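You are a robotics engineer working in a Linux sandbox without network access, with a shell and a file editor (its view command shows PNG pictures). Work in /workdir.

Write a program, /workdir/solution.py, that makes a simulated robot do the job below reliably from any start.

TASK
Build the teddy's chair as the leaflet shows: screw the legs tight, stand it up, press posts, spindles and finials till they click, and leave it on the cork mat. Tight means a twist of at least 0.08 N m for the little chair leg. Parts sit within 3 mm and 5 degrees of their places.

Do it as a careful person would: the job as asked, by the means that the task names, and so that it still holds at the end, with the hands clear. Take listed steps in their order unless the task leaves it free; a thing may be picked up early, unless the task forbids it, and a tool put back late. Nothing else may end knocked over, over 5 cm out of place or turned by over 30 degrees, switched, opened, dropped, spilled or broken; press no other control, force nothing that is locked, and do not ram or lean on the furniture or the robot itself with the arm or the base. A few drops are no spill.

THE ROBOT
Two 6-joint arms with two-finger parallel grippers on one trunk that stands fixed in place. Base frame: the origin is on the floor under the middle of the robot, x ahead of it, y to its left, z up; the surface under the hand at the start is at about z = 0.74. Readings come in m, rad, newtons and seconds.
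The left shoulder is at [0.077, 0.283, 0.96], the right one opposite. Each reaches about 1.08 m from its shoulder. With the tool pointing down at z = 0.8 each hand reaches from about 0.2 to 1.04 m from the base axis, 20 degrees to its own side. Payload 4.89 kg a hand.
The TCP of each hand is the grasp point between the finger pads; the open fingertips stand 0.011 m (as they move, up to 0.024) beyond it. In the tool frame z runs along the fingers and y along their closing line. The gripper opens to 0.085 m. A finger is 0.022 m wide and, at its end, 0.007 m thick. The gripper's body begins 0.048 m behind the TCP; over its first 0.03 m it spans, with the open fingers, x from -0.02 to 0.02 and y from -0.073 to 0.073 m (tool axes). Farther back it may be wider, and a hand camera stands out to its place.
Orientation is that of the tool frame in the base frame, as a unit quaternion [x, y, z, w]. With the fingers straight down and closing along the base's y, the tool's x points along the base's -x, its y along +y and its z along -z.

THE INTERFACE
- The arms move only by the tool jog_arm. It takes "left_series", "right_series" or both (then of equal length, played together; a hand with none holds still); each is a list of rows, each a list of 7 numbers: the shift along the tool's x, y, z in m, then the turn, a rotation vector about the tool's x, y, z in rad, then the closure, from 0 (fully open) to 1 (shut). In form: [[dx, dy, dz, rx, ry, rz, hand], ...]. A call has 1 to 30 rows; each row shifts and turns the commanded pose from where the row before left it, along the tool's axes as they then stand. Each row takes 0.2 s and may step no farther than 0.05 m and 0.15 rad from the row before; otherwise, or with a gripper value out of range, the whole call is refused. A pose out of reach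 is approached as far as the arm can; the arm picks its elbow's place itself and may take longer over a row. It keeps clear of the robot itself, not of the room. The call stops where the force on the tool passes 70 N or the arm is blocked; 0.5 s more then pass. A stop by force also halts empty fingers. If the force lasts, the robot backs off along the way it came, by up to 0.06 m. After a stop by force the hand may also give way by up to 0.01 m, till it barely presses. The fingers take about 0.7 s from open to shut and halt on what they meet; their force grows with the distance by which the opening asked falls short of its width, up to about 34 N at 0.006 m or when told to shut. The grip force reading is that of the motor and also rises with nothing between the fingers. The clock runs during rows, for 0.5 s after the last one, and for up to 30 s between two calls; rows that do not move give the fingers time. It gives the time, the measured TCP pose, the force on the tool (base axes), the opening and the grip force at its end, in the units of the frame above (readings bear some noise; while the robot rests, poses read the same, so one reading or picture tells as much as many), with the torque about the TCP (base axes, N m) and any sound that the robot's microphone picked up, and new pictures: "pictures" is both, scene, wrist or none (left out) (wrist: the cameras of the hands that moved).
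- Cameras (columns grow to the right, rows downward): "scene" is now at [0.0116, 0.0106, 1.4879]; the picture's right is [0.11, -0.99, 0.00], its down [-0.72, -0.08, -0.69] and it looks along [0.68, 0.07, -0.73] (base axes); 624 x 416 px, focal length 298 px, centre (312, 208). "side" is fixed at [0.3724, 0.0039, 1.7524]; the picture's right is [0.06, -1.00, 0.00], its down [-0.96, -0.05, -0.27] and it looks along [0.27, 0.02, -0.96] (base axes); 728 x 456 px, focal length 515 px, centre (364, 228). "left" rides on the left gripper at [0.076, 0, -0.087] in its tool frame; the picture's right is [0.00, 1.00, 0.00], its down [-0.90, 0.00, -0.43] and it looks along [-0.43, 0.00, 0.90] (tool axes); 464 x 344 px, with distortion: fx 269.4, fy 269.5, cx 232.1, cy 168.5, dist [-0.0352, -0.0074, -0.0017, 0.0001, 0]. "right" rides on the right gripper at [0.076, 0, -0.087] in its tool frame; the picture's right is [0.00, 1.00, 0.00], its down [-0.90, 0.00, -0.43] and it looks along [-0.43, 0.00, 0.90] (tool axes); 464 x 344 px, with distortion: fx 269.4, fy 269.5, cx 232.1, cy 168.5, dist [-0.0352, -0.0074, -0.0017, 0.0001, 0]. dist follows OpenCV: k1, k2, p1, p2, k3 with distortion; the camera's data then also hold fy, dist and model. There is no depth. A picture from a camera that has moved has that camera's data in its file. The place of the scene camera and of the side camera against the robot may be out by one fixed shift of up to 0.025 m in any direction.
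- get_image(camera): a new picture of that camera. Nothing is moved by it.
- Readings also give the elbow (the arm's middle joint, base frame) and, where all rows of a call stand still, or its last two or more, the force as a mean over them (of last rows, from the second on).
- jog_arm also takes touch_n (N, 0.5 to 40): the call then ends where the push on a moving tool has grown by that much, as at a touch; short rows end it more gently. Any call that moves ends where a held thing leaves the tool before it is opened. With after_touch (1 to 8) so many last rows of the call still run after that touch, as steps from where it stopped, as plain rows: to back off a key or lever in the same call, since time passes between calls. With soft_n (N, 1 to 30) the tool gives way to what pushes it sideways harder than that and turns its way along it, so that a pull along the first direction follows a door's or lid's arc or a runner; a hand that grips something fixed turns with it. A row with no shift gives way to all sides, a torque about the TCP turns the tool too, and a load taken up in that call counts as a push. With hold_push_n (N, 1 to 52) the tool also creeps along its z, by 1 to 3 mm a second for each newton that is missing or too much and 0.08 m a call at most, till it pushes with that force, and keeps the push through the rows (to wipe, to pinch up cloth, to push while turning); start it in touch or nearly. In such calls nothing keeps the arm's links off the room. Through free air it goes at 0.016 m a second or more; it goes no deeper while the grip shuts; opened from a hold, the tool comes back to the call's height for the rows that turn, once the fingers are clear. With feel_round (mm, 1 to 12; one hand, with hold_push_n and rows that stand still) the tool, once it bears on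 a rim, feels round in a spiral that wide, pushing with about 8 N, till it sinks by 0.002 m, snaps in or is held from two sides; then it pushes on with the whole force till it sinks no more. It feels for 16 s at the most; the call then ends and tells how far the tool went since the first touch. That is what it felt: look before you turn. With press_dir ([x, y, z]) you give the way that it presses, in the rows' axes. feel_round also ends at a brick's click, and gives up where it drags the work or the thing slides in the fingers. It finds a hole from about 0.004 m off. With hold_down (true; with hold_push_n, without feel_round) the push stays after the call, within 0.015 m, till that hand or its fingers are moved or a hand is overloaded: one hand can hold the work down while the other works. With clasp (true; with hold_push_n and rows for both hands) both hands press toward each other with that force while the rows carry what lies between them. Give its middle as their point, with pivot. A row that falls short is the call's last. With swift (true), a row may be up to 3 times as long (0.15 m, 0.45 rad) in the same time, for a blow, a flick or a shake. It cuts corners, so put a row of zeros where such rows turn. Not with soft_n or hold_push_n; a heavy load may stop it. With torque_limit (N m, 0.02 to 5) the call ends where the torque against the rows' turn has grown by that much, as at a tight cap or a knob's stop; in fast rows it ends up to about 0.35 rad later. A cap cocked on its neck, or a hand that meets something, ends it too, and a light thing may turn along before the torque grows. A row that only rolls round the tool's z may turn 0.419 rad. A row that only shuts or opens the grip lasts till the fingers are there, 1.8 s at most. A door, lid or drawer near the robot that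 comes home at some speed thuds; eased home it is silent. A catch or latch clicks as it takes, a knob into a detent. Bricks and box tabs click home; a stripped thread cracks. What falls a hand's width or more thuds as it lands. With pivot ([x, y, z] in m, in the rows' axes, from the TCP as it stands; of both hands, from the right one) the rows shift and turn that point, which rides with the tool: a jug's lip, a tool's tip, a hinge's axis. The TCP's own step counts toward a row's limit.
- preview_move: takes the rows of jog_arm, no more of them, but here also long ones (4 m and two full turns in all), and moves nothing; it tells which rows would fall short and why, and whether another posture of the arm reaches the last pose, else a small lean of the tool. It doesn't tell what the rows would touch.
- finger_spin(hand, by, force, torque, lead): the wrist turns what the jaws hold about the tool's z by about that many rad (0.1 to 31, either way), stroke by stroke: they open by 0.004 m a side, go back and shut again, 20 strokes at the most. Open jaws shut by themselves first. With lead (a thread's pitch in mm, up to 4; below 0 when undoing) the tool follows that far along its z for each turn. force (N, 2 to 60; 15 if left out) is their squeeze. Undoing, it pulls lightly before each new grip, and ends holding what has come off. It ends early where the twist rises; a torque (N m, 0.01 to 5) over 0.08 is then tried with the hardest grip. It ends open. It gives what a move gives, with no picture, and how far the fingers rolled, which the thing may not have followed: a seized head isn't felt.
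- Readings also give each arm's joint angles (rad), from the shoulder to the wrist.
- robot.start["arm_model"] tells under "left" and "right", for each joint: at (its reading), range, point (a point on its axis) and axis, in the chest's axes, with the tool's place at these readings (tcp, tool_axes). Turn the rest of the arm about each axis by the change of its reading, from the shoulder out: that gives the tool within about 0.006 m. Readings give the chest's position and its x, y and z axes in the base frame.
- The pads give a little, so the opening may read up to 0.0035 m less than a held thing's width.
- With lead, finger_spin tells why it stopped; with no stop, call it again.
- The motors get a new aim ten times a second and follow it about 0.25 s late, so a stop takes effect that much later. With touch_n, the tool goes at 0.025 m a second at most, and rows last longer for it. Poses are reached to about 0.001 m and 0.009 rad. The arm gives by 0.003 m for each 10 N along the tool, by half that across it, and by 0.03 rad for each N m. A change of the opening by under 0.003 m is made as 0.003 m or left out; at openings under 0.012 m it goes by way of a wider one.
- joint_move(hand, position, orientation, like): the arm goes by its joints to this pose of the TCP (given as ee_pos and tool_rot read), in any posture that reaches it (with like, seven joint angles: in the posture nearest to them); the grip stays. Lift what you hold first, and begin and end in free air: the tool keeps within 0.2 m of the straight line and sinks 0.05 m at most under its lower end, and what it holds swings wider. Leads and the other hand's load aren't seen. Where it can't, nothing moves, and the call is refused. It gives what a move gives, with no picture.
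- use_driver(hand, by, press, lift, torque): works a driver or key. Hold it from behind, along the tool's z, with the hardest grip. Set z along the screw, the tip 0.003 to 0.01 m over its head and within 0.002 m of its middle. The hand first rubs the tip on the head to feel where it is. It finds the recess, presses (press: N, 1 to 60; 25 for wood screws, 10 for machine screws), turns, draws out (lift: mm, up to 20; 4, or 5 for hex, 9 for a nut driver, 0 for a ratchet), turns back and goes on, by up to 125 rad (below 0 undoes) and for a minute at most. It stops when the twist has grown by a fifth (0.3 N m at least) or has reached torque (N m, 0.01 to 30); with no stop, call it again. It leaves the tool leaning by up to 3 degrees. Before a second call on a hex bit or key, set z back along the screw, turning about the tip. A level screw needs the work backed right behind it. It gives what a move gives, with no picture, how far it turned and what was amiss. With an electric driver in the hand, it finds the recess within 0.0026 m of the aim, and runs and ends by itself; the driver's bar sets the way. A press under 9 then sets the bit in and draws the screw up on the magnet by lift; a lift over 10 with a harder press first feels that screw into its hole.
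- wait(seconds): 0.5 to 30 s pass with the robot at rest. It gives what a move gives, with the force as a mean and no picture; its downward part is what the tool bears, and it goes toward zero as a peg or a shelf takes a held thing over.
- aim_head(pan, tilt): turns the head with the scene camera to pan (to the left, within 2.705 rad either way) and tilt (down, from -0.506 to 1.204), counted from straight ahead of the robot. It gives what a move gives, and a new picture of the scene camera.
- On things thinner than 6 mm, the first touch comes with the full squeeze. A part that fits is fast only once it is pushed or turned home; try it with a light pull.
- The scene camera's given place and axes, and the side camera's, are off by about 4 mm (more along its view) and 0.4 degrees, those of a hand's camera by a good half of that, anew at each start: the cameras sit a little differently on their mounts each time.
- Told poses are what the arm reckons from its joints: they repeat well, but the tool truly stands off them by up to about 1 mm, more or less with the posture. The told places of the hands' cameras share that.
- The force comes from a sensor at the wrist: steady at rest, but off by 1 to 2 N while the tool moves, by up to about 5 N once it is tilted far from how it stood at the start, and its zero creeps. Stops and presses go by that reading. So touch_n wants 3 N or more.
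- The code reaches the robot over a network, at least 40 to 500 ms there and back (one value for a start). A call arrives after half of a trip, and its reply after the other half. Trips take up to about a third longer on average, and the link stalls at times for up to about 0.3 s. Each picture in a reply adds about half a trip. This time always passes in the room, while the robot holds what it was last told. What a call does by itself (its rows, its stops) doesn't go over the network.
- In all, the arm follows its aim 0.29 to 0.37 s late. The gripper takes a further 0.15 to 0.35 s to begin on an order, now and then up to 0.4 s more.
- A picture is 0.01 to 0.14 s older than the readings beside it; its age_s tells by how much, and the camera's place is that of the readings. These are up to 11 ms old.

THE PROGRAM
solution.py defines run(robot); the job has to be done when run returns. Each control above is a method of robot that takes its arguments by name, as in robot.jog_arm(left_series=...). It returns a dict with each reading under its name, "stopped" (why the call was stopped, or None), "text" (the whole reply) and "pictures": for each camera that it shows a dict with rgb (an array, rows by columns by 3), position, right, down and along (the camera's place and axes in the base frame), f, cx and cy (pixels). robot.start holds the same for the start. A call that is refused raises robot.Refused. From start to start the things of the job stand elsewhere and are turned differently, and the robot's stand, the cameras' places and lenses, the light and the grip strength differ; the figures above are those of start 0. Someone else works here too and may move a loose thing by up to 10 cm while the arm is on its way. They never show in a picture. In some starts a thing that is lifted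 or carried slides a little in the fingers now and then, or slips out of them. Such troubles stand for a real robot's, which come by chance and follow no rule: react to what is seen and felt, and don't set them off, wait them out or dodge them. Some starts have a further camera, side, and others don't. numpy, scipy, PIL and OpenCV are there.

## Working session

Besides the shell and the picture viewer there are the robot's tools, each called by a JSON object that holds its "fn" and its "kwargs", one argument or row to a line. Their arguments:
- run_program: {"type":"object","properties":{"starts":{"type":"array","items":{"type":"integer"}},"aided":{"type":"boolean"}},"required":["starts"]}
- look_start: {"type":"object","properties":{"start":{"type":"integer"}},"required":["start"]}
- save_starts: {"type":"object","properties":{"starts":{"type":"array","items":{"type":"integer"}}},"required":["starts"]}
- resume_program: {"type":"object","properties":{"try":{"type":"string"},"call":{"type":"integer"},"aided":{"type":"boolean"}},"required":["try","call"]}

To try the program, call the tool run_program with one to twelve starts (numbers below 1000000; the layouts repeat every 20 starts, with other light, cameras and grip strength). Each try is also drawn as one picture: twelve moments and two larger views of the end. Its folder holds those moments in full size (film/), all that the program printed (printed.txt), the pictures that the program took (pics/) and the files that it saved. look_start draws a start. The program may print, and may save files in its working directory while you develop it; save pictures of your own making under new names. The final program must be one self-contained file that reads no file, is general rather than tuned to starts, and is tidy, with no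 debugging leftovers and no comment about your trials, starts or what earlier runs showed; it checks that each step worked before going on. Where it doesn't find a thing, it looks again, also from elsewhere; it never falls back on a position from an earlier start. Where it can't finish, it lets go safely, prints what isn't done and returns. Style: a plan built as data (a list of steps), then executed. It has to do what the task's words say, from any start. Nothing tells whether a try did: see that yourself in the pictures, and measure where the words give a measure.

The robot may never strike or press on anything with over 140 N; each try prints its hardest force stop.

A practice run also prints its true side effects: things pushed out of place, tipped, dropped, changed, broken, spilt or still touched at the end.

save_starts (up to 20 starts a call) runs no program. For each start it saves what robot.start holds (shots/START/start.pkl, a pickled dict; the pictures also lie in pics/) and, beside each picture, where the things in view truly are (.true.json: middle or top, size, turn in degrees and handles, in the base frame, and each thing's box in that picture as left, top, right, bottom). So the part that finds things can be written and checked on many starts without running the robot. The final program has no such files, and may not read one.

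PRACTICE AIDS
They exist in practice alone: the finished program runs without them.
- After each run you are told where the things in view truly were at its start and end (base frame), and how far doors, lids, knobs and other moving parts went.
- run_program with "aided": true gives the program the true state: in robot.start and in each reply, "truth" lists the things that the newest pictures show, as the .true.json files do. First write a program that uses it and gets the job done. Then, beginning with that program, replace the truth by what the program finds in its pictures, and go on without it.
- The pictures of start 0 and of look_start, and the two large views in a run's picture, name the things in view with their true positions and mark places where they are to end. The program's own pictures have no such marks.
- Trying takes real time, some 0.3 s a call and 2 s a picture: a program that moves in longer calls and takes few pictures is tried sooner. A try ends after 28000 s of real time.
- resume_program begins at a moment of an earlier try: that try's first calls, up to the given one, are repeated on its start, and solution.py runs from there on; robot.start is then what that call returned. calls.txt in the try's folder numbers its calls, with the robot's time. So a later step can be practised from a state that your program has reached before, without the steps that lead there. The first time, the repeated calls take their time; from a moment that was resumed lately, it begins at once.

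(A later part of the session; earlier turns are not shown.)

```bash
cd /workdir; cat dev/p2_arm.py
```

```text
# ---------------------------------------------------------------- arms

FULL_OPENING = 85 * MM
FINGER_REACH = 24 * MM
ARM_LENGTH = 0.817
WRIST_ASIDE, WRIST_BEHIND, WRIST_ABOVE = 0.127, 0.1, 0.242
ROLL_RANGE = 168
GIVE = 0.3 * MM
SINKING_PACE = 22 * MM

# Twist is the last joint's turn from its middle in degrees, spare how much farther the arm could
# stretch, and joints are the middles of the wrist's housings.
Posture = namedtuple("Posture", "twist spare joints")


# Cuts across the fingers: the way back from their tips, half the thickness, half the width when
# shut and when open, and the radius of the balls that are set there.
HAND_CUTS = mm((0, 11, 7, 49, 1), (9, 9, 8, 50, 4), (18, 9, 10, 52, 4), (28, 9, 10, 52, 4), (38, 16, 13, 55, 4),
               (46, 16, 27, 69, 4), (56, 16, 35, 70, 4), (68, 16, 46, 70, 4), (82, 16, 58, 70, 4), (94, 16, 60, 70, 4),
               (106, 16, 44, 68, 4))


@lru_cache
def hand_balls(opening):
    """Middles and radii of balls that cover the hand at this opening, in the tool's frame."""
    balls = [mm(0, 0, -z, 41) for z in (105, 130, 155, 185)] + [mm(45, 0, -105, 20), mm(76, 0, -95, 27)]
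    balls += [mm(-41, y, -z, 17) for y in (-9, 9) for z in (94, 114)]
    for back, thick, shut, spread, radius in HAND_CUTS:
        wide = shut + (spread - shut) * opening / FULL_OPENING
        sides = [np.linspace(-half, half, int(half / (5.5 * MM)) + 2) for half in (thick, wide)]
        balls += [[x, y, FINGER_REACH - back, radius] for x, y in itertools.product(*sides)]
    return np.array(balls)[:, :3], np.array(balls)[:, 3]


def hand_fits(solids, tool, opening):
    points, radii = hand_balls(opening)
    return all(clearance([solid], tool(points), radii) >= 0 for solid in solids)


def gap_between(tool, opening, other_tool, other_opening):
    """The room between two hands."""
    (points, radii), (others, other_radii) = hand_balls(opening), hand_balls(other_opening)
    return np.min(cdist(tool(points), other_tool(others)) - radii[:, None] - other_radii)


class Body:
    """The robot, with the newest readings and the clicks heard so far."""

    def __init__(self, robot):
        self.robot = robot
        self.readings = robot.start
        self.clicks = 0

    def do(self, control, **arguments):
        try:
            reply = getattr(self.robot, control)(**arguments)
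        except self.robot.Refused as refusal:
            raise Trouble(f"{control} was refused: {refusal}") from refusal
        if "time_s" in reply:
            self.readings = reply
        self.clicks += len(re.findall(r"heard:.*(?:snap|click)", reply["text"]))
        return reply


class Arm:
    """One arm. While it carries a part or has the chair, held is that thing's frame in the tool's.

    Misses counts what has gone wrong since it took its load, and dead ends are poses it was kept from.
    """

    def __init__(self, body, side):
        self.body, self.side = body, side
        self.sign = 1 if side == "left" else -1
        self.closure = float(np.clip(1 - self.opening / FULL_OPENING, 0, 1))
        self.mount = Frame(CAMERA_PLACE, CAMERA_AXES)
        self.base = np.array([0.06, self.sign * 0.42, 0.96])
        self.load, self.held, self.has_chair = None, None, False
        self.misses, self.dead_ends = 0, []

    def reading(self, name):
        return np.array(self.body.readings[f"{self.side}_{name}"], float)

    @property
    def tool(self):
        return Frame(self.reading("ee_pos"), Rotation.from_quat(self.reading("tool_rot")).as_matrix())

    @property
    def opening(self):
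        return float(self.reading("gripper_width"))

    @property
    def roll(self):
        """How far the last joint stands from its middle, as a turn about the tool's z."""
        return -self.sign * self.reading("joint angles")[6]

    @property
    def is_flipped(self):
        """Whether the wrist is folded the other way, as it is for the level hand."""
        return self.reading("joint angles")[5] < 0

    def bearing(self, point):
        """The tool's yaw over this point with the last joint in its middle."""
        x, y, _ = np.moveaxis(point - self.base, -1, 0)
        offset = np.arcsin(WRIST_ASIDE / np.maximum(np.hypot(x, y), WRIST_ASIDE))
        return np.degrees(np.arctan2(y, x) + self.sign * offset)

    def posture(self, frame):
        """How the arm stands, elbow up, with the tool at this frame. The origin may be many points."""
        wrist = frame.backed(WRIST_ABOVE).origin
        heading = np.radians(self.bearing(wrist))
        side = np.stack([-np.sin(heading), np.cos(heading), 0 * heading], axis=-1)
        spoke = unit(np.cross(frame.axes[:, 2], side))
        knuckle = wrist - WRIST_BEHIND * spoke
        forearm = knuckle + self.sign * WRIST_ASIDE * side
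        x, y, _ = np.moveaxis(-spoke @ frame.axes, -1, 0)
        return Posture(np.degrees(np.arctan2(y, x)), ARM_LENGTH - np.linalg.norm(forearm - self.base, axis=-1),
                       (wrist, knuckle, forearm))

    def spare_reach(self, points):
        """How much farther the arm could stretch with the tool pointing down at these points."""
        return self.posture(Frame(points, pointing_down())).spare

    def reaches(self, frame, twist=ROLL_RANGE):
        """Whether the arm gets there, leaving out poses like those at which it was held up before."""
        posture = self.posture(frame)
        return (abs(posture.twist) < twist and posture.spare > 8 * MM
                and not any(end.at_height(frame.origin[2]).distance_to(frame) < 25 * MM and end.angle_to(frame) < 25
                            for end in self.dead_ends))

    def crossing(self, point):
        """How far the point lies beyond the middle, on the other arm's side."""
        return max(0.0, -self.sign * point[1] - 50 * MM)

    def within_reach(self, frame, spare=8 * MM):
        """The frame, drawn toward the arm's base as far as needed."""
        inward = unit((self.base - frame.origin) * [1, 1, 0])
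        while self.posture(frame).spare < spare:
            frame = frame.shifted(inward * 2 * MM)
        return frame

    def balls(self, frame, opening):
        """Middles and radii of balls that cover the hand and the forearm with the tool at this frame."""
        points, radii = hand_balls(opening)
        wrist, knuckle, forearm = self.posture(frame).joints
        way = forearm - self.base
        bend = np.sqrt(max(0, ARM_LENGTH ** 2 - way @ way)) / 2
        elbow = self.base + way / 2 + bend * unit(np.cross(way, np.cross(UP, way)))
        joints = np.r_[np.linspace(wrist, knuckle, 3), np.linspace(knuckle, forearm, 3), np.linspace(forearm, elbow, 9)]
        return np.r_[frame(points), joints], np.r_[radii, [60 * MM] * len(joints)]

    def room(self, solids, frame, opening, shifts=np.zeros((1, 3))):
        """The least room that the solids leave the hand and the forearm at this frame, so shifted."""
        points, radii = self.balls(frame, opening)
        return clearance(solids, points + shifts[:, None], radii)

    def row(self, shift=(0, 0, 0), spin=(0, 0, 0)):
        return [*map(float, shift), *map(float, spin), self.closure]

    def rows(self, start, end, pace=0.045, swing=0.14):
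        shift = end.origin - start.origin
        spin = Rotation.from_matrix(start.axes.T @ end.axes).as_rotvec()
        needs = 1, np.linalg.norm(shift) / pace, -shift[2] / SINKING_PACE, np.linalg.norm(spin) / swing
        count = int(np.ceil(max(needs)))
        step = Rotation.from_rotvec(spin / count).as_matrix()
        rows, axes = [], start.axes
        for _ in range(count):
            rows.append(self.row(shift @ axes / count, spin / count))
            axes = axes @ step
        return rows

    def rolling(self, angle, pace=0.41):
        count = int(np.ceil(abs(angle) / pace))
        return [self.row(spin=(0, 0, angle / count)) for _ in range(count)]

    def play(self, rows, **options):
        for first in range(0, len(rows), 30):
            reply = self.body.do("jog_arm", **{f"{self.side}_series": rows[first:first + 30]}, **options)
            if reply["stopped"]:
                break
        check("left the tool" not in reply["text"], f"the {self.side} hand lost what it held")
        return reply

    def move(self, *targets, pace=0.045, swing=0.14):
        """Through free air by way of the targets; the last must be reached."""
        rows, start, free = [], self.tool, self.reading("force")
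        for target in targets:
            rows += self.rows(start, target, pace, swing)
            start = target
        for _ in range(3):
            stop = self.play(rows)["stopped"]
            if stop:
                break
            if not self.is_at(start):
                self.play([self.row()] * 3)
            if self.is_at(start):
                return
            if np.linalg.norm(self.reading("force") - free) > 12:
                stop = "it bears on something"
                break
            rows = self.rows(self.tool, start, pace, swing)
        self.dead_ends.append(start)
        raise Trouble(f"the {self.side} arm does not get to {start.origin.round(3)}: {stop or 'out of reach'}")

    def rest(self):
        self.body.do("wait", seconds=1.0)

    def is_at(self, target):
        return self.tool.distance_to(target) < 4 * MM and self.tool.angle_to(target) < 1.5

    def yaws(self, *frames):
        """The tool's yaws at these frames, counted the way that the last joint can turn."""
        return [self.bearing(frame.origin) + self.posture(frame).twist for frame in frames]

    def route(self, target, bow):
        """Frames about 20 mm apart on a way to the target that is bowed away from the robot."""
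        tool = self.tool
        way, yaws = target.origin - tool.origin, self.yaws(tool, target)
        turns = Slerp([0, 0.5, 1], Rotation.from_matrix([tool.axes, pointing_down(np.mean(yaws)), target.axes]))
        count = 3 + int(max((np.hypot(*way[:2]) + abs(bow)) / (20 * MM), np.ptp(yaws) / 20))
        return [Frame(tool.origin + share * way + [bow * np.sin(np.pi * share), 0, 0], turns(share).as_matrix())
                for share in np.linspace(0, 1, count)]

    def travel(self, target, height):
        """Up to height, across and down to target, turning the wrist the way its joint allows."""
        tool = self.tool
        start, end = (f if f.origin[2] > height - MM else self.within_reach(f.at_height(height))
                      for f in (tool, target))
        yaws = self.yaws(start, end)
        middle = Frame((start.origin + end.origin) / 2, pointing_down(np.mean(yaws)))
        stops = [start, *([middle] if abs(yaws[1] - yaws[0]) > 130 else []), end]
        self.move(*[b for a, b in zip([tool] + stops, stops)
                    if min(a.distance_to(b), b.distance_to(target)) > MM or b is middle], target)

    def settle(self, target, point=(0, 0, 0), tolerance=0.6 * MM, tries=5):
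        """Creeps on until the given point of the tool stands over its target."""
        for _ in range(tries):
            tool = self.tool
            miss = target(point) - tool(point)
            lean = Rotation.from_matrix(tool.axes.T @ target.axes).as_rotvec()
            lean[np.degrees(np.abs(lean)) < 0.45] = 0
            trace("settle", miss / MM, np.degrees(lean))
            if np.hypot(*miss[:2]) < tolerance and abs(miss[2]) < MM and not lean.any():
                return
            axes = tool.axes @ Rotation.from_rotvec(0.7 * lean).as_matrix()
            self.play(self.rows(tool, Frame(tool(point) + 0.7 * miss - axes @ point, axes)))

    def slide(self, shift, pace, **options):
        """A straight shift of the commanded pose, in base axes."""
        tool = self.tool
        return self.play(self.rows(tool, tool.shifted(shift), pace), **options)

    def creep_to(self, target, touch=5, pace=4 * MM):
        """Slowly to the target; tells whether it touched something on the way."""
        return bool(self.play(self.rows(self.tool, target, pace), touch_n=touch)["stopped"])

    def back_off(self, distance):
        self.slide(-distance * self.tool.axes[:, 2], 20 * MM)

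    def lower_to(self, z, touch=4, pace=1.5 * MM):
        """Straight down to this height; tells whether it touched something on the way."""
        return bool(self.slide(UP * (z - self.tool.origin[2]), pace, touch_n=touch)["stopped"])

    def upward_force(self, shift=0.0):
        """The mean upward force on the tool at rest, after a small step along the tool."""
        self.play([self.row((0, 0, shift))] + [self.row()] * 3)
        return self.reading("mean force")[2]

    def push(self, force):
        self.play([self.row()] * 6, hold_push_n=force)

    def ease_off(self, free):
        """Rises until the upward force is back near what it was in free air."""
        for _ in range(4):
            load = self.reading("force")[2] - free
            if load < 3:
                break
            self.slide(UP * load * GIVE, 3 * MM)

    def aim_opening(self, opening):
        """Sets the opening that the next rows ask for."""
        self.closure = float(np.clip(1 - opening / FULL_OPENING, 0, 1))

    def grip(self, opening):
        self.aim_opening(opening)
        self.play([self.row()])
        return self.opening

    def take_hold(self, part, frame, grip):
        """Notes how the part, which stood at frame, sits now that the fingers have centred it."""
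        held = grip.inverse()
        held.origin[::2] = self.tool.local(frame.origin)[::2]
        self.load, self.held = part, part.kind.likest(held, part.kind.grip.inverse())
        part.hand, part.lost, self.misses = self.side, False, 0

    @property
    def is_empty(self):
        return self.opening < 3 * MM

    def holds_properly(self):
        return self.misses < 2 and self.load.kind.is_usual(self.held.inverse())

    def swing_to(self, target, like):
        """By the joints to target, in the posture nearest to the given angles."""
        reply = self.body.do("joint_move", hand=self.side, position=target.origin.tolist(), like=like,
                             orientation=Rotation.from_matrix(target.axes).as_quat().tolist())
        check(not reply["stopped"], f"the {self.side} arm met something: {reply['stopped']}")

    def look(self):
        reply = self.play([self.row()], pictures="wrist")
        return View(reply["pictures"][self.side], self.tool, self.mount, self.opening)
```

```bash
cd /workdir; cat dev/p8_job.py dev/p5_search.py
```

```text
# ---------------------------------------------------------------- moving the whole chair

ELBOW_UP = [0.0, 0.0, 0.0, 1.8, 1.8, 1.57, 0.0]
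HAND_LEVEL = [0.0, 0.0, 0.0, 2.0, 0.4, -1.57, 1.57]
LEVEL_STATION = np.array([0.55, 0.35, PARKING_HEIGHT])
SEAT_EDGE = mm(45, 0, -9)


class Job(Fitter):
    """Moves and turns the chair, looks it over, and puts things right after trouble."""

    def draw_near(self):
        """Brings the seat nearer where the left arm could not work at all of its holes."""
        arm, place = self.left, self.seat
        far = min(self.parts[:4], key=lambda leg: arm.spare_reach(place(leg.home.origin)))
        hover = place @ far.home @ LEG.grip.raised(LEG.lead + 25 * MM)
        shift = arm.within_reach(hover, 12 * MM).origin - hover.origin
        if np.linalg.norm(shift) < 3 * MM:
            return
        check(self.take_by_leg(arm, self.parts[0], 40), "the hand did not get a good hold of a leg")
        self.carry_chair(arm, self.seat.shifted(shift), 8 * MM)
        self.release_chair(arm)

    def lift_by_leg(self, hanging):
        """The right hand takes the upturned chair by a front leg and brings it to this frame."""
        arm, options = self.right, []
        for leg, side, change in itertools.product(self.parts[0:3:2], (90, -90), (0, -360)):
            yaw = np.degrees(np.arctan2(*leg.home.origin[1::-1])) + side
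            change += (hanging.yaw - self.seat.yaw) % 360
            grip = Frame(leg.home(LEG.grip.origin), pointing_down(yaw))
            start, end = (arm.posture(seat @ grip) for seat in (self.seat, hanging))
            twists = start.twist, start.twist + change + wrap(end.twist - start.twist - change)
            options.append((np.abs(twists).max() + 180 * (min(start.spare, end.spare) < 10 * MM), leg, yaw, change))
        _, leg, yaw, change = min(options, key=lambda option: option[0])
        log("hang", yaw, change)
        check(self.take_by_leg(arm, leg, yaw), "the hand did not get a good hold of a leg")
        self.left.swing_to(Frame(LEVEL_STATION, pointing_down(-20, 90) @ turn("z", 90)), HAND_LEVEL)
        self.lift_chair(arm, 30 * MM)
        start = self.seat.at_height(hanging.origin[2])
        arm.move(*[Frame.level(start.origin + share * (hanging.origin - start.origin), start.yaw + share * change)
                   @ arm.held.inverse() for share in np.linspace(0, 1, 7)], pace=0.025)

    def stand_up(self):
        """The right hand lifts the chair by a leg; the left takes the seat's edge and turns it over."""
        left, right = self.left, self.right
        if not self.standing:
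            self.find_place()
            chair, hanging = self.place, self.place.at_height(0.88)
            self.lift_by_leg(hanging)
            edge = Frame(hanging(SEAT_EDGE), pointing_down(chair.yaw - 180, 90) @ turn("z", 90))
            left.aim_opening(60 * MM)
            left.move(edge.backed(0.1).at_height(PARKING_HEIGHT), edge.backed(0.1))
            check(not right.is_empty, "the right hand lost the chair")
            left.move(edge, pace=0.02)
            check(abs(left.grip(0) - SEAT_THICKNESS) < 2.5 * MM, "the left hand did not get hold of the seat")
            log("grip", left.opening, left.reading("force"), right.reading("force")); truth()
            left.has_chair, left.held, right.has_chair = True, edge.inverse() @ hanging @ OTHER_FACE, False
            right.grip(45 * MM)
            right.back_off(80 * MM)
            self.park(right)
            left.move(edge.at_height(0.93), pace=0.02)
            left.play([left.row(spin=(0, 0, np.pi / 20))] * 20)
            log("rolled", left.opening); truth()
            above = (chair @ left.held.inverse()).raised(10 * MM)
            left.move(above, pace=0.02)
            left.settle(above, tolerance=MM)
            self.standing = True
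            self.lower_chair(left, chair)
            self.release_chair(left)
            self.swing_upright(left)
        self.find_seat(right)

    def swing_upright(self, arm):
        """Brings the level hand back to its usual posture."""
        rolled = 90 * np.sign(arm.tool.axes[2, 1] * (pointing_down(0, 90) @ turn("z", 90))[2, 1])
        arm.move(arm.tool.at_height(max(PARKING_HEIGHT, self.skyline() + 0.1)),
                 Frame(LEVEL_STATION, pointing_down(-20, 90) @ turn("z", rolled)))
        arm.swing_to(Frame([0.5, 0.5, PARKING_HEIGHT], pointing_down()), ELBOW_UP)

    def inspect(self):
        """Sees that the chair stands well within the mat's edges, and takes the hands clear."""
        self.follow_seat(self.left, self.view_seat(self.left))
        self.find_place()
        if self.border(self.seat)[0] < 8 * MM:
            self.put_chair_back()
            self.follow_seat(self.left, self.view_seat(self.left))
        self.park(self.left)
        self.park(self.right)
        truth()
        check(self.border(self.seat)[0] > 0, "the chair does not stand on the mat")

    def recover(self):
        """Takes stock after trouble and gets the hands clear; a chair held at rest stays held."""
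        for arm in sorted(self.arms.values(), key=lambda arm: bool(arm.load or arm.has_chair)):
            arm.rest()
            arm.misses += 1
            if arm.load and arm.is_empty:
                arm.load.stray, arm.load.lost, arm.load = self.frame_of(arm.load), True, None
            if arm.has_chair:
                chair = arm.tool @ arm.held
                if self.standing and not (arm.is_empty or arm.is_flipped) and chair.distance_to(self.seat) < 8 * MM:
                    continue
                self.seat = Frame.level(chair.origin, chair.yaw).at_height(self.seat.origin[2])
                if not arm.is_empty:
                    arm.lower_to(TABLE, pace=3 * MM)
                arm.has_chair = False
            self.withdraw(arm)

    def withdraw(self, arm):
        if not arm.load and arm.closure > 0.99:
            arm.grip(arm.opening + 14 * MM)
        if arm.is_flipped:
            arm.back_off(90 * MM)
            self.swing_upright(arm)
        elif not arm.load and arm.tool.tilt < 170:
            arm.back_off(70 * MM)
        if self.seat and self.clear_height(arm) > arm.tool.origin[2]:
            arm.move(arm.tool.raised(20 * MM), arm.within_reach(arm.tool.at_height(self.clear_height(arm))), pace=0.015)

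    def stand_down(self):
        """Puts down whatever the hands have, and takes them clear."""
        for arm in self.arms.values():
            if arm.load:
                self.lay_aside(arm)
        if self.chair_holder():
            self.put_chair_back()
        for arm in self.arms.values():
            self.park(arm)


# ---------------------------------------------------------------- the plan

Step = namedtuple("Step", "name action arguments")
ATTEMPTS = 15


def make_plan(job):
    ways = {LEG: ("screw in", job.screw_in), ARMREST: ("put on", job.thread_on), RAIL: ("put on", job.lay_on)}
    fitting = []
    for number, part in enumerate(job.parts, 1):
        verb, action = ways.get(part.kind, ("press in", job.press_in))
        fitting.append(Step(f"{verb} part {number} ({part.kind.name})", action, (part,)))
    return [
        Step("find the mat and the trays", job.survey, ()),
        Step("set up the right camera", job.calibrate, ("right",)),
        Step("find the right tray", job.find_tray, ("right",)),
        Step("set up the left camera", job.calibrate, ("left",)),
        Step("find the left tray", job.find_tray, ("left",)),
        fitting[0],
        Step("bring the seat within reach", job.draw_near, ()),
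        *fitting[1:4],
        Step("stand the chair up", job.stand_up, ()),
        *fitting[4:],
        Step("look the chair over", job.inspect, ()),
    ]


def carry_out(job, step, troubled=False):
    """Tries the step until it has worked; tells whether it did."""
    for arm in job.arms.values():
        arm.dead_ends = []
    for _ in range(ATTEMPTS):
        try:
            if troubled:
                job.recover()
            step.action(*step.arguments)
            return True
        except Trouble as trouble:
            troubled = True
            print(f"{step.name}: {trouble}")
            log("TROUBLE"); truth(wide=True)
    return False


def run(robot):
    job = Job(robot)
    plan = make_plan(job)
    for index, step in enumerate(plan):
        if not carry_out(job, step):
            carry_out(job, Step("let go", job.stand_down, ()), troubled=True)
            print("Not done:", "; ".join(step.name for step in plan[index:]))
            return
    print("The chair is built and stands on the mat.")


# ---------------------------------------------------------------- looking for a part that went astray

COLUMN = UP * np.arange(0, 0.3, 0.025)[:, None]


class Finder(Bench):
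    """Looks for lost parts."""

    def chair_holder(self):
        return next((arm for arm in self.arms.values() if arm.has_chair), None)

    def free_arms(self):
        return [arm for arm in self.arms.values() if not arm.load and not arm.has_chair]

    def nearest_arm(self):
        return max(self.free_arms(), key=lambda arm: arm.sign * self.seat.origin[1])

    def obstacles(self, near, but=()):
        """What stands about near this point, the other hand included where it has the chair."""
        solids = [self.seat_solid(), *self.solids(but)]
        solids += [(HAND_SHAPE, arm.tool) for arm in self.arms.values() if arm.has_chair]
        return [(shape, frame) for shape, frame in solids if shape.distance(frame.local(near)) < 0.4]

    def lookouts(self, arm, swing):
        """Places from which the hand sees its half of the table: two toward the chair, and then the rest."""
        seat, tray = (frame.at_height(TABLE).origin for frame in (self.seat, self.trays[arm.side]))
        aside = mm(0, arm.sign, 0)
        for point, yaw, pitch in ((seat + 60 * aside, -80, 5), (seat, -15, 12), (tray - 30 * aside, 0, -15),
                                  (tray - 140 * aside - mm(90, 0, 0), 0, -15), (tray + mm(240, 0, 0), 0, 10),
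                                  (tray + 200 * aside, 0, -15)):
            place = outlook(point, arm.sign * (yaw + swing), pitch, 0.46)
            place = arm.within_reach(place.at_height(max(place.origin[2], self.clear_height(arm))))
            if arm.reaches(place):
                yield place

    def sockets(self, part):
        """The empty slots and holes that the part could have fallen into."""
        twins = [twin for twin in self.parts if twin.kind is part.kind]
        return ([self.trays[twin.tray] @ twin.slot for twin in twins if twin.fitted or twin.stray]
                + [self.seat @ twin.home.raised(3 * MM * (not part.kind.stands)) for twin in twins if not twin.fitted])

    def suspects(self, part):
        """Looks all over the table; gives the frames at which the part may be, the likeliest first."""
        if not self.chair_holder():
            self.follow_seat(self.nearest_arm(), self.view_seat(self.nearest_arm()))
        views = [self.look_about(arm, place) for arm in self.free_arms()
                 for place in self.lookouts(arm, (0, -40, 40)[part.hunts % 3])]
        part.hunts += 1
        self.leaflet = find_level(views, LEAFLET_MODEL, self.leaflet, 30 * MM, 4).frame
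        kind, seat, floors, others = part.kind, self.seat_solid(), self.floors(), self.solids([part])
        blinds = [seat, *others, *floors[2:]]
        scans = [Scan(view, kind, others, seat, floors[1:], self.backdrop()) for view in views]
        fits = sightings(scans, [seat, *floors], self.backdrop(), blinds)
        for socket in self.sockets(part):
            centre = socket(kind.shape.centre)
            showing = [view for view in views
                       if view.shows(centre) and in_sight(blinds, centre, view.camera.origin, -MM)]
            if showing:
                fits.append(fit_outline(varied_views(showing, centre), Model.of(kind.shape, blinds), socket, range(3)))
        log("suspects", [(round(float(f.share), 2), (f.frame(kind.shape.centre) / MM).round()) for f in fits]); true_part(part, None)
        fits.sort(key=lambda fit: -fit.share)
        return [fit.frame for fit in fits[:4] if fit.share > 0.4]

    def vantages(self, part, frame):
        """A hand and two places, well apart, from which it sees much of the part from nearby."""
        line, lengthwise = frame(part.kind.line()), frame.axes @ part.kind.lengthwise
        centre = line.mean(axis=0)
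        obstacles, options = self.obstacles(centre, [part]), []
        solids = obstacles + self.floors() + self.backdrop()
        nearest = max(0.14, 1.15 * part.kind.length)
        for arm, yaw, pitch in itertools.product(self.free_arms(), range(0, 360, 30), (-15, 5, 25)):
            for distance in nearest * 1.25 ** np.arange(7):
                place = outlook(centre, yaw, pitch, distance)
                if arm.reaches(place) and arm.room(solids, place, FULL_OPENING, self.descent(arm, place)) > 15 * MM:
                    eye = place(CAMERA_PLACE)
                    seen = in_sight(obstacles, line, eye, -MM).mean()
                    merit = seen ** 2 / (distance + 2 * arm.crossing(place.origin))
                    options.append((merit, arm, place, np.cross(unit(eye - centre), lengthwise)))
                    break
        pairs = [(min(a[0], b[0]) * min(np.linalg.norm(np.cross(a[3], b[3])), 0.7), a[1], [a[2], b[2]])
                 for a, b in itertools.combinations(options, 2) if a[1] is b[1]]
        return max(pairs, key=lambda pair: pair[0], default=(0, None, []))[1:]

    def descent(self, arm, place):
        """The shifts through which the hand comes down to this place."""
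        top = arm.within_reach(place.at_height(max(place.origin[2], self.clear_height(arm))))
        return np.linspace(0, 1, 2 + int(top.distance_to(place) / 0.025))[:, None] * (top.origin - place.origin)

    def look_about(self, arm, place):
        arm.aim_opening(FULL_OPENING)
        return self.look_from(arm, place)

    def look_closely(self, part, frame):
        arm, places = self.vantages(part, frame)
        if not places:
            return Fit(frame, 0.0, ())
        views = [self.look_about(arm, place) for place in places]
        fit = fit_freely(views, part.kind, frame, self.obstacles(frame.origin, [part]) + self.floors()[2:])
        log("closely", arm.side, fit); true_part(part, fit.frame)
        return fit if self.may_lie_at(part, fit.frame) else fit._replace(share=0.0)

    def may_lie_at(self, part, frame):
        """Whether the part would be over the table there, borne by something, and not inside it."""
        centre, line, girth = frame(part.kind.shape.centre), frame(part.kind.line()), part.kind.girth
        solids = [self.seat_solid(), *self.solids([part]), *self.floors(), *self.backdrop()]
        return (centre[0] > self.front() - 0.15 and clearance(self.backdrop(), centre) > girth / 2
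                and clearance(solids, centre) > -2 * MM and clearance(solids, line) < girth + 15 * MM)

    def search(self, part):
        """Gives the frame of a part that has strayed. A doubtful sighting counts only after several hunts."""
        kind = part.kind
        fit = None if part.lost else self.look_closely(part, part.stray)
        if not fit or fit.share < 0.6:
            part.lost, fits = True, [fit] if fit else []
            for frame in self.suspects(part):
                fits.append(self.look_closely(part, frame))
                if fits[-1].share > 0.72:
                    break
            fit = max(fits, key=lambda found: found.share, default=None)
            check(fit and fit.share > max(0.48, 0.72 - 0.06 * part.hunts), f"the {kind.name} is not to be found")
        frame = kind.likest(fit.frame, Frame())
        if kind.stands and frame.tilt < (8 if kind.round else 2.5):
            frame = Frame.level(frame(kind.shape.centre) - kind.shape.centre, frame.yaw)
        part.stray, part.lost = frame, False
        return frame
```

```bash
cd /workdir; cat dev/p5z_mover.py; cat dev/p3_parts.py
```

```text
# ---------------------------------------------------------------- carrying the chair

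class Mover(Finder):
    """Takes the chair by one of its parts and sets it down elsewhere."""

    def lift_chair(self, arm, height):
        if not arm.has_chair:
            arm.has_chair, arm.held = True, arm.tool.inverse() @ self.seat
        arm.slide(UP * height, 5 * MM)
        log("lifted", arm.reading("force"), arm.reading("ft_torque")); truth()

    def lower_chair(self, arm, place):
        """Lowers the chair, which hangs a little over this place, until it rests."""
        check(arm.lower_to((place @ arm.held.inverse()).origin[2] - 12 * MM, pace=2 * MM), "the chair found no rest")
        log("down", (arm.tool @ arm.held).origin / MM - place.origin / MM); truth()
        self.seat = place

    def carry_chair(self, arm, place, height=30 * MM):
        self.lift_chair(arm, height)
        arm.move(place.raised(height) @ arm.held.inverse(), pace=10 * MM, swing=0.05)
        self.lower_chair(arm, place)

    def release_chair(self, arm):
        arm.has_chair = False
        arm.grip(arm.opening + 20 * MM)
        arm.back_off(90 * MM)

    def handles(self):
        """Grips on the back posts, in the seat's frame: from above, or aslant where the rail covers them."""
        members, grips = self.parts_on_seat(), []
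        for post in (part for part in members if part.kind is BACK_POST):
            outward = np.degrees(np.arctan2(*post.home.origin[1::-1]))
            if any(part.kind is RAIL for part in members):
                others = [(part.kind.shape, part.home) for part in members if part is not post]
                slanted = (Frame(post.home(mm(0, 0, 90)), pointing_down(outward + side, 60)).backed(12 * MM)
                           for side in (90, -90, 125, -125))
                grips += [grip for grip in slanted if hand_fits(others, grip, BACK_POST.width + 10 * MM)]
            else:
                grips += [Frame(post.home(mm(0, 0, 120)), pointing_down(outward + side)) for side in (90, -90)]
        return grips

    def take_chair(self, arm, place):
        """Grips the standing chair so that this hand can carry it to the place."""
        grips = [grip for grip in self.handles()
                 if arm.reaches(self.seat @ grip) and arm.reaches(place.raised(30 * MM) @ grip)]
        check(grips, "the chair offers the hand nothing to lift it by")
        grip = max(grips, key=lambda grip: arm.sign * self.seat(grip.origin)[1]
                   - 0.1 * MM * abs(arm.posture(self.seat @ grip).twist))
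        arm.aim_opening(BACK_POST.width + 14 * MM)
        view = self.look_from(arm, arm.within_reach((self.seat @ grip).backed(70 * MM)))
        check(self.follow_seat(arm, view), "the chair has moved")
        arm.move(arm.within_reach((self.seat @ grip).backed(52 * MM)), pace=0.02)
        check(not arm.creep_to(self.seat @ grip, touch=3), "something is in the way of the hand")
        arm.settle(self.seat @ grip)
        check(abs(arm.grip(0) - BACK_POST.width) < 2.5 * MM, "the hand did not get a good hold of the chair")

    def draw_chair_aside(self, points):
        """Moves the chair as far from these points as there is room for, and keeps hold of it."""
        feet = np.concatenate([LEG.line() + leg.home.origin for leg in self.parts[:4]])
        chair = self.seat(np.r_[OTHER_FACE(feet), SEAT_FACE.rim])
        solids = self.floors()[2:] + self.backdrop() + self.solids([p for p in self.parts if p.fitted or p.stray])
        shifts = [shift for shift in grid(0.08, 0.2, 0, step=0.01)
                  if np.min(chair[:len(feet), 0]) + shift[0] > self.mat.origin[0] - 0.16
                  and clearance(solids, chair + np.linspace(0.5, 1, 3)[:, None, None] * shift) > 18 * MM]

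        def merit(shift):
            room = SEAT_FACE.distance(self.seat.local(points - shift) * [1, 1, 0] - UP * MM)
            return np.minimum(room, 0.08).mean() + 0.02 * abs(shift[1]) - 0.05 * np.linalg.norm(shift)

        shift = max(shifts, key=merit, default=np.zeros(3))
        arm = self.left if shift[1] > 0 else self.right
        log("aside", shift / MM)
        self.take_chair(arm, self.seat.shifted(shift))
        self.carry_chair(arm, self.seat.shifted(shift))

    def border(self, chair, shifts=np.zeros((1, 3))):
        """How far within the mat's edge the feet of the standing chair are, so shifted."""
        feet = self.mat.local(chair(LEG_HOLES * [1, 1, 0] - UP * SEAT_HEIGHT) + shifts[:, None])[..., :2]
        return (MAT_SIZE / 2 - np.abs(feet)).min(axis=(1, 2))

    def standing_place(self):
        """Where on the mat the arms reach the standing chair for what is left to do, its back toward the robot."""
        parts = [part for part in self.parts[4:] if not part.fitted or part.kind is BACK_POST]
        shifts, places = grid(60 * MM, 60 * MM, 0, step=5 * MM), []
        for yaw in range(145, 190, 5):
            chair = Frame.level(self.mat.origin + UP * SEAT_HEIGHT, yaw)
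            spare = np.min([self.arms[part.tray].spare_reach(
                chair(part.home.origin) + UP * (part.kind.hold + part.kind.lead + 22 * MM) + shifts)
                for part in parts], axis=0)
            merit = self.border(chair, shifts) + 3 * np.minimum(spare - 14 * MM, 0) - abs(yaw - 165) * 0.2 * MM
            places.append((merit.max(), chair.shifted(shifts[np.argmax(merit)])))
        return max(places, key=lambda place: place[0])[1]

    def find_place(self):
        """Looks for the mat anew, as someone may have moved it, and chooses the chair's place on it."""
        arm, model = self.nearest_arm(), Model.of(MAT, [self.seat_solid(), *self.solids()])
        for swing in (0, -40, 40):
            views = [self.look_about(arm, place) for place in itertools.islice(self.lookouts(arm, swing), 2)]
            fit = find_level(views, model, self.mat, 110 * MM, 24)
            log("mat", round(fit.share, 2), fit.frame, self.mat)
            if fit.share > 0.42:
                self.mat = fit.frame
                break
        self.place = self.standing_place()

    def is_in_place(self):
        return (self.seat.distance_to(self.place) < 30 * MM and self.seat.angle_to(self.place) < 15
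                and self.border(self.seat)[0] > min(8 * MM, self.border(self.place)[0] - 4 * MM))

    def put_chair_back(self):
        """Returns the standing chair to its place on the mat, if it is off it and can be lifted."""
        arm = self.chair_holder()
        if not arm:
            if not self.standing or self.is_in_place() or not self.handles():
                return
            self.find_place()
            if self.is_in_place():
                return
            arm = self.nearest_arm()
            self.take_chair(arm, self.place)
        self.park(self.other(arm))
        self.carry_chair(arm, self.place)
        self.release_chair(arm)


# ---------------------------------------------------------------- the kit

TABLE = 0.74
MAT_TOP = TABLE + 4 * MM
TRAY_TOP = TABLE + 20 * MM
MAT_SIZE = mm(206, 246)
TRAY_SIZE = mm(250, 190)


def rectangle(size, radius):
    return np.array([[x * size[0] / 2, y * size[1] / 2, radius] for x, y in ((1, 1), (-1, 1), (-1, -1), (1, -1))])


MAT = Board(rectangle(MAT_SIZE, MM), TABLE - MAT_TOP, 0.0, spacing=6 * MM)
TABLE_TOP = Board(rectangle(mm(4000, 4000), MM), TABLE - 0.1, TABLE, spacing=1.0)
FINGER = Board(rectangle(mm(22, 8), MM), -20 * MM, FINGER_REACH)
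HAND_SHAPE = Lathe(mm((-300, 100), (0, 100)), spacing=50 * MM)
LEAFLET = Board(rectangle(mm(297, 420), MM), -2 * MM, 0.0, key=-WARM, spacing=8 * MM)
LEAFLET_STAND = Board(rectangle(mm(297, 420), MM), -60 * MM, 0.0, spacing=30 * MM)
LEAFLET_SLANT = Frame(UP * 2 * MM, turn("y", -61.5)) @ Frame(mm(148.5, 0, 0))
LEAFLET_MODEL = Model([(LEAFLET, LEAFLET_SLANT)])
TRAY = Board(rectangle(TRAY_SIZE, 8 * MM), TABLE - TRAY_TOP, 0.0, key=-WARM, spacing=5 * MM)

# The seat's frame lies on whichever face is up, with x toward the chair's back.
SEAT_THICKNESS = 18 * MM
SEAT_CORNERS = mm([80, 85, 22], [-80, 85, 36], [-80, -85, 36], [80, -85, 22])
LEG_HOLES = mm([-42, 48, 3], [42, -48, 3], [-42, -48, 3], [42, 48, 3])
BACK_HOLES = mm([58, -66, 5.5], [58, 66, 5.5])
FRONT_HOLES = mm([-35, -66, 5.5], [-35, 66, 5.5])
SPINDLE_HOLES = mm([58, -32, 3.5], [58, 0, 3.5], [58, 32, 3.5])
OTHER_FACE = Frame(-UP * SEAT_THICKNESS, turn("x", 180))
SEAT_UNDERSIDE = Board(SEAT_CORNERS, -SEAT_THICKNESS, 0.0, LEG_HOLES, spacing=6 * MM)
SEAT_FACE = Board(SEAT_CORNERS, -SEAT_THICKNESS, 0.0, [*BACK_HOLES, *FRONT_HOLES, *SPINDLE_HOLES], spacing=6 * MM)

POST_FOOT = [(-12, 3.2), (-8.5, 5), (0, 5), (0, 8.5), (4, 8.5), (10, 7), (24, 8.8), (45, 6.1), (53, 8.5), (60, 8.5)]
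POST_HEAD = [(110, 6), (125, 6), (125, 4), (136.5, 4), (140, 2.5)]
ARMREST_HEIGHT, RAIL_HEIGHT, RAIL_THICKNESS = mm(60, 125, 26)
BIG_HOLE = mm(51.5, 0, 0)

LEG_SHAPE = Lathe(mm((-9, 3), (0, 3), (0, 10), (4, 9.8), (11, 8.2), (15, 10), (17.5, 10.2), (22, 8.7), (32, 9.6),
                     (45, 11.2), (55, 10.4), (66, 8.7), (76, 7.9), (79.5, 10.3), (83, 8.3), (88, 9.4), (125, 6.6)))
SEAT_HEIGHT = LEG_SHAPE.top + SEAT_THICKNESS
LEG_COLLAR_SHAPE = Lathe(np.c_[LEG_SHAPE.heights, LEG_SHAPE.radii][:8], 0.8 * MM)
BACK_POST_SHAPE = Lathe(mm(*POST_FOOT, (60, 6), *POST_HEAD))
POST_HEAD_SHAPE = Lathe(mm(*POST_HEAD), spacing=0.5 * MM)
ARM_POST_SHAPE = Lathe(mm(*POST_FOOT, (60, 4), (66.5, 4), (70, 2.5)), spacing=2 * MM)
SPINDLE_SHAPE = Lathe(mm((-12, 1.6), (-9, 3), (0, 3), (0, 5), (38, 6.2), (102, 4.8), (125, 4.5), (125, 3), (130.5, 3),
                         (133.5, 1.5)))
FINIAL_SHAPE = Lathe(mm((0, 8), (4, 8), (6, 6), (11, 8.9), (15, 9.3), (19.5, 8), (23, 4.6), (24.5, 1.5)), MM)
ARMREST_SHAPE = Board(mm([64.5, 11.2, 10], [-64.5, 13.7, 12], [-64.5, -13.7, 12], [64.5, -11.2, 10]), 0.0, 10 * MM,
                      holes=mm([-41.5, 0, 4.5]), bores=mm([51.5, 0, 6.5]), spacing=3 * MM)
RAIL_PEGS = [(Lathe(mm((0, 3), (6.5, 3), (8, 2)), 1.5 * MM), Frame(mm(x, 0, 26))) for x in (-66, 66)]
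RAIL_SHAPE = Board(rectangle(mm(168, 18), 6 * MM), 0.0, RAIL_THICKNESS, pegs=RAIL_PEGS, spacing=3 * MM)


class Kind:
    """A sort of part; the measures are given in mm.

    Hold is the TCP's height over its foot in the usual grip, which has the camera on its +x side.
    Width is what the jaws read there, and lead the height over its place at which it first meets
    the chair. Spots are places along its length to take it by when it lies. Slack is the room
    that is left under it in case it slides in the fingers.
    """

    def __init__(self, name, shape, hold, width, lead, spots):
        self.name, self.shape, self.spots = name, shape, mm(*spots)
        self.hold, self.width, self.lead = mm(hold, width, lead)
        self.grip = Frame(UP * self.hold, pointing_down(180))
        self.round = isinstance(shape, Lathe)
        self.lengthwise = np.eye(3)[np.argmax(shape.half)]
        self.middle, self.length = shape.centre @ self.lengthwise, 2 * shape.half.max()
        self.stands = shape.bottom == 0
        self.slack = (22 if self.stands else 45) * MM
        self.girth = np.median(np.interp(self.line()[:, 2], shape.heights, shape.radii) if self.round else shape.half)

    def spun(self, axis, degrees):
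        """The part turned about its middle, in its own frame."""
        axes = turn(axis, degrees)
        return Frame(self.shape.centre - axes @ self.shape.centre, axes)

    def likenesses(self):
        """Turns that leave the part the same."""
        if self.round:
            return [self.spun("z", yaw) for yaw in (0, 180, 90, -90)]
        return [Frame(), self.spun("z" if self.shape.pegs else "x", 180)]

    def likest(self, frame, wanted):
        """Of the frames that put the part as this one does, the one that is turned most like wanted."""
        if self.round:
            (a, b, _), (c, d, _), _ = frame.axes.T @ wanted.axes
            return frame.turned("z", np.degrees(np.arctan2(c - b, a + d)))
        return min((frame @ likeness for likeness in self.likenesses()), key=wanted.angle_to)

    def is_at(self, frame, place):
        """Whether the part, found at this frame, sits in this place."""
        return (np.abs(place.local(frame.origin) / [1, 1, 2]).max() < 2 * MM
                and self.likest(frame, place).angle_to(place) < 6)

    def is_usual(self, grip):
        """Whether the part can be fitted when the tool has this frame in the part's."""
        usual = self.grip.inverse()
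        miss = self.grip @ self.likest(grip.inverse(), usual)
        play = (5 + (25 if self.stands else 35) * self.lengthwise) * MM
        return miss.angle_to(Frame()) < 10 and np.all(np.abs(miss.origin) < play)

    @cached_property
    def attitudes(self):
        """Turns that leave the part looking much the same."""
        if not self.round:
            return [self.spun("x", roll) @ self.spun("y", flip) for roll in range(0, 180, 15) for flip in (0, 180)]
        if self.length > 4 * self.girth:
            return [Frame(), self.spun("y", 180)]
        return [Frame(), *(self.spun("yz", (tilt, heading)) for tilt in (55, 90, 125) for heading in range(0, 360, 24))]

    def along(self, centre, lengthwise):
        """A frame that puts its middle at this point and its length this way."""
        side = unit(np.cross(UP, lengthwise) + 1e-9 * np.cross((1, 0, 0), lengthwise))
        up = np.cross(lengthwise, side)
        axes = np.c_[-up, side, lengthwise] if self.round else np.c_[lengthwise, side, up]
        return Frame(centre - axes @ self.shape.centre, axes)

    def line(self, count=12):
        """Points from end to end along its middle."""
        return self.shape.centre + np.linspace(-1, 1, count)[:, None] * self.lengthwise * self.shape.half

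    def extent(self, frame):
        """How low and how high it reaches when it is at this frame."""
        reach = np.abs(frame.axes[2]) * self.shape.half
        reach = np.hypot(*reach[:2]) + reach[2] if self.round else reach.sum()
        return frame(self.shape.centre)[2] + np.array([-reach, reach])

    def nearest_side(self, direction):
        """The way out of its long side or its top that is nearest to this one, in its own frame."""
        if self.round and direction[2] < 0.9:
            return unit(direction * [1, 1, 0])
        k = 1 + np.argmax(np.abs(direction[1:]))
        return np.eye(3)[k] * np.sign(direction[k])


LEG = Kind("leg", LEG_SHAPE, 85, 20.4, 9, (10, 25, 42, 65, 85, 110))
BACK_POST = Kind("back post", BACK_POST_SHAPE, 97, 11.6, 12, (2, 14, 24, 52, 75, 97, 118))
ARM_POST = Kind("short post", ARM_POST_SHAPE, 42, 16.5, 12, (0, 24, 55))
ARMREST = Kind("armrest", ARMREST_SHAPE, 22, 25.5, 80, (-50, -25, 0, 25, 50))
SPINDLE = Kind("spindle", SPINDLE_SHAPE, 92, 10.6, 12, (10, 25, 42, 70, 95, 115))
RAIL = Kind("top rail", RAIL_SHAPE, 28, 17.7, 15, (-46, -20, 0, 20, 46))
FINIAL = Kind("finial", FINIAL_SHAPE, 26, 18.2, 8, (-6, 15))


class Part:
    """A part with its slot in the frame of its tray and its home in the frame of the seat.

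    Stray is where it was last known to be, if not in its slot, hunts how often the table has been
    searched for it, and turned how far it is screwed in.
    """

    def __init__(self, kind, tray, slot, home):
        self.kind, self.tray, self.hand = kind, tray, tray
        self.slot, self.home = (Frame.level(mm(*pose[:3]), pose[3]) for pose in (slot, home))
        self.stray, self.hunts, self.turned = None, 0, 0.0
        self.lost = self.fitted = False


def kit():
    """All parts in the leaflet's order; slots and homes are x, y, z in mm and a yaw."""
    return [
        Part(LEG, "left", (20, -10, 0, 180), (-42, 48, 0, 180)),
        Part(LEG, "left", (20, 55, 0, 180), (42, -48, 0, 180)),
        Part(LEG, "left", (85, -10, 0, 180), (-42, -48, 0, 180)),
        Part(LEG, "left", (85, 55, 0, 180), (42, 48, 0, 180)),
        Part(BACK_POST, "right", (90, 60, 0, 180), (58, -66, 0, 0)),
        Part(BACK_POST, "right", (90, -60, 0, 180), (58, 66, 0, 0)),
        Part(ARM_POST, "right", (-25, 60, 0, 180), (-35, -66, 0, -90)),
        Part(ARM_POST, "right", (-25, -60, 0, 180), (-35, 66, 0, 90)),
        Part(ARMREST, "left", (-45, 20, 8, 90), (6.5, 66, 60, 0)),
        Part(ARMREST, "left", (45, -68, 8, 0), (6.5, -66, 60, 0)),
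        Part(SPINDLE, "right", (33, 60, 0, 180), (58, -32, 0, 90)),
        Part(SPINDLE, "right", (33, -60, 0, 180), (58, 0, 0, 90)),
        Part(SPINDLE, "right", (60, 0, 0, 180), (58, 32, 0, 90)),
        Part(RAIL, "right", (-90, 0, 0, 90), (58, 0, 125, 90)),
        Part(FINIAL, "left", (-98, -45, 0, 180), (58, 66, 151, 0)),
        Part(FINIAL, "left", (-98, 45, 0, 180), (58, -66, 151, 0)),
    ]
```

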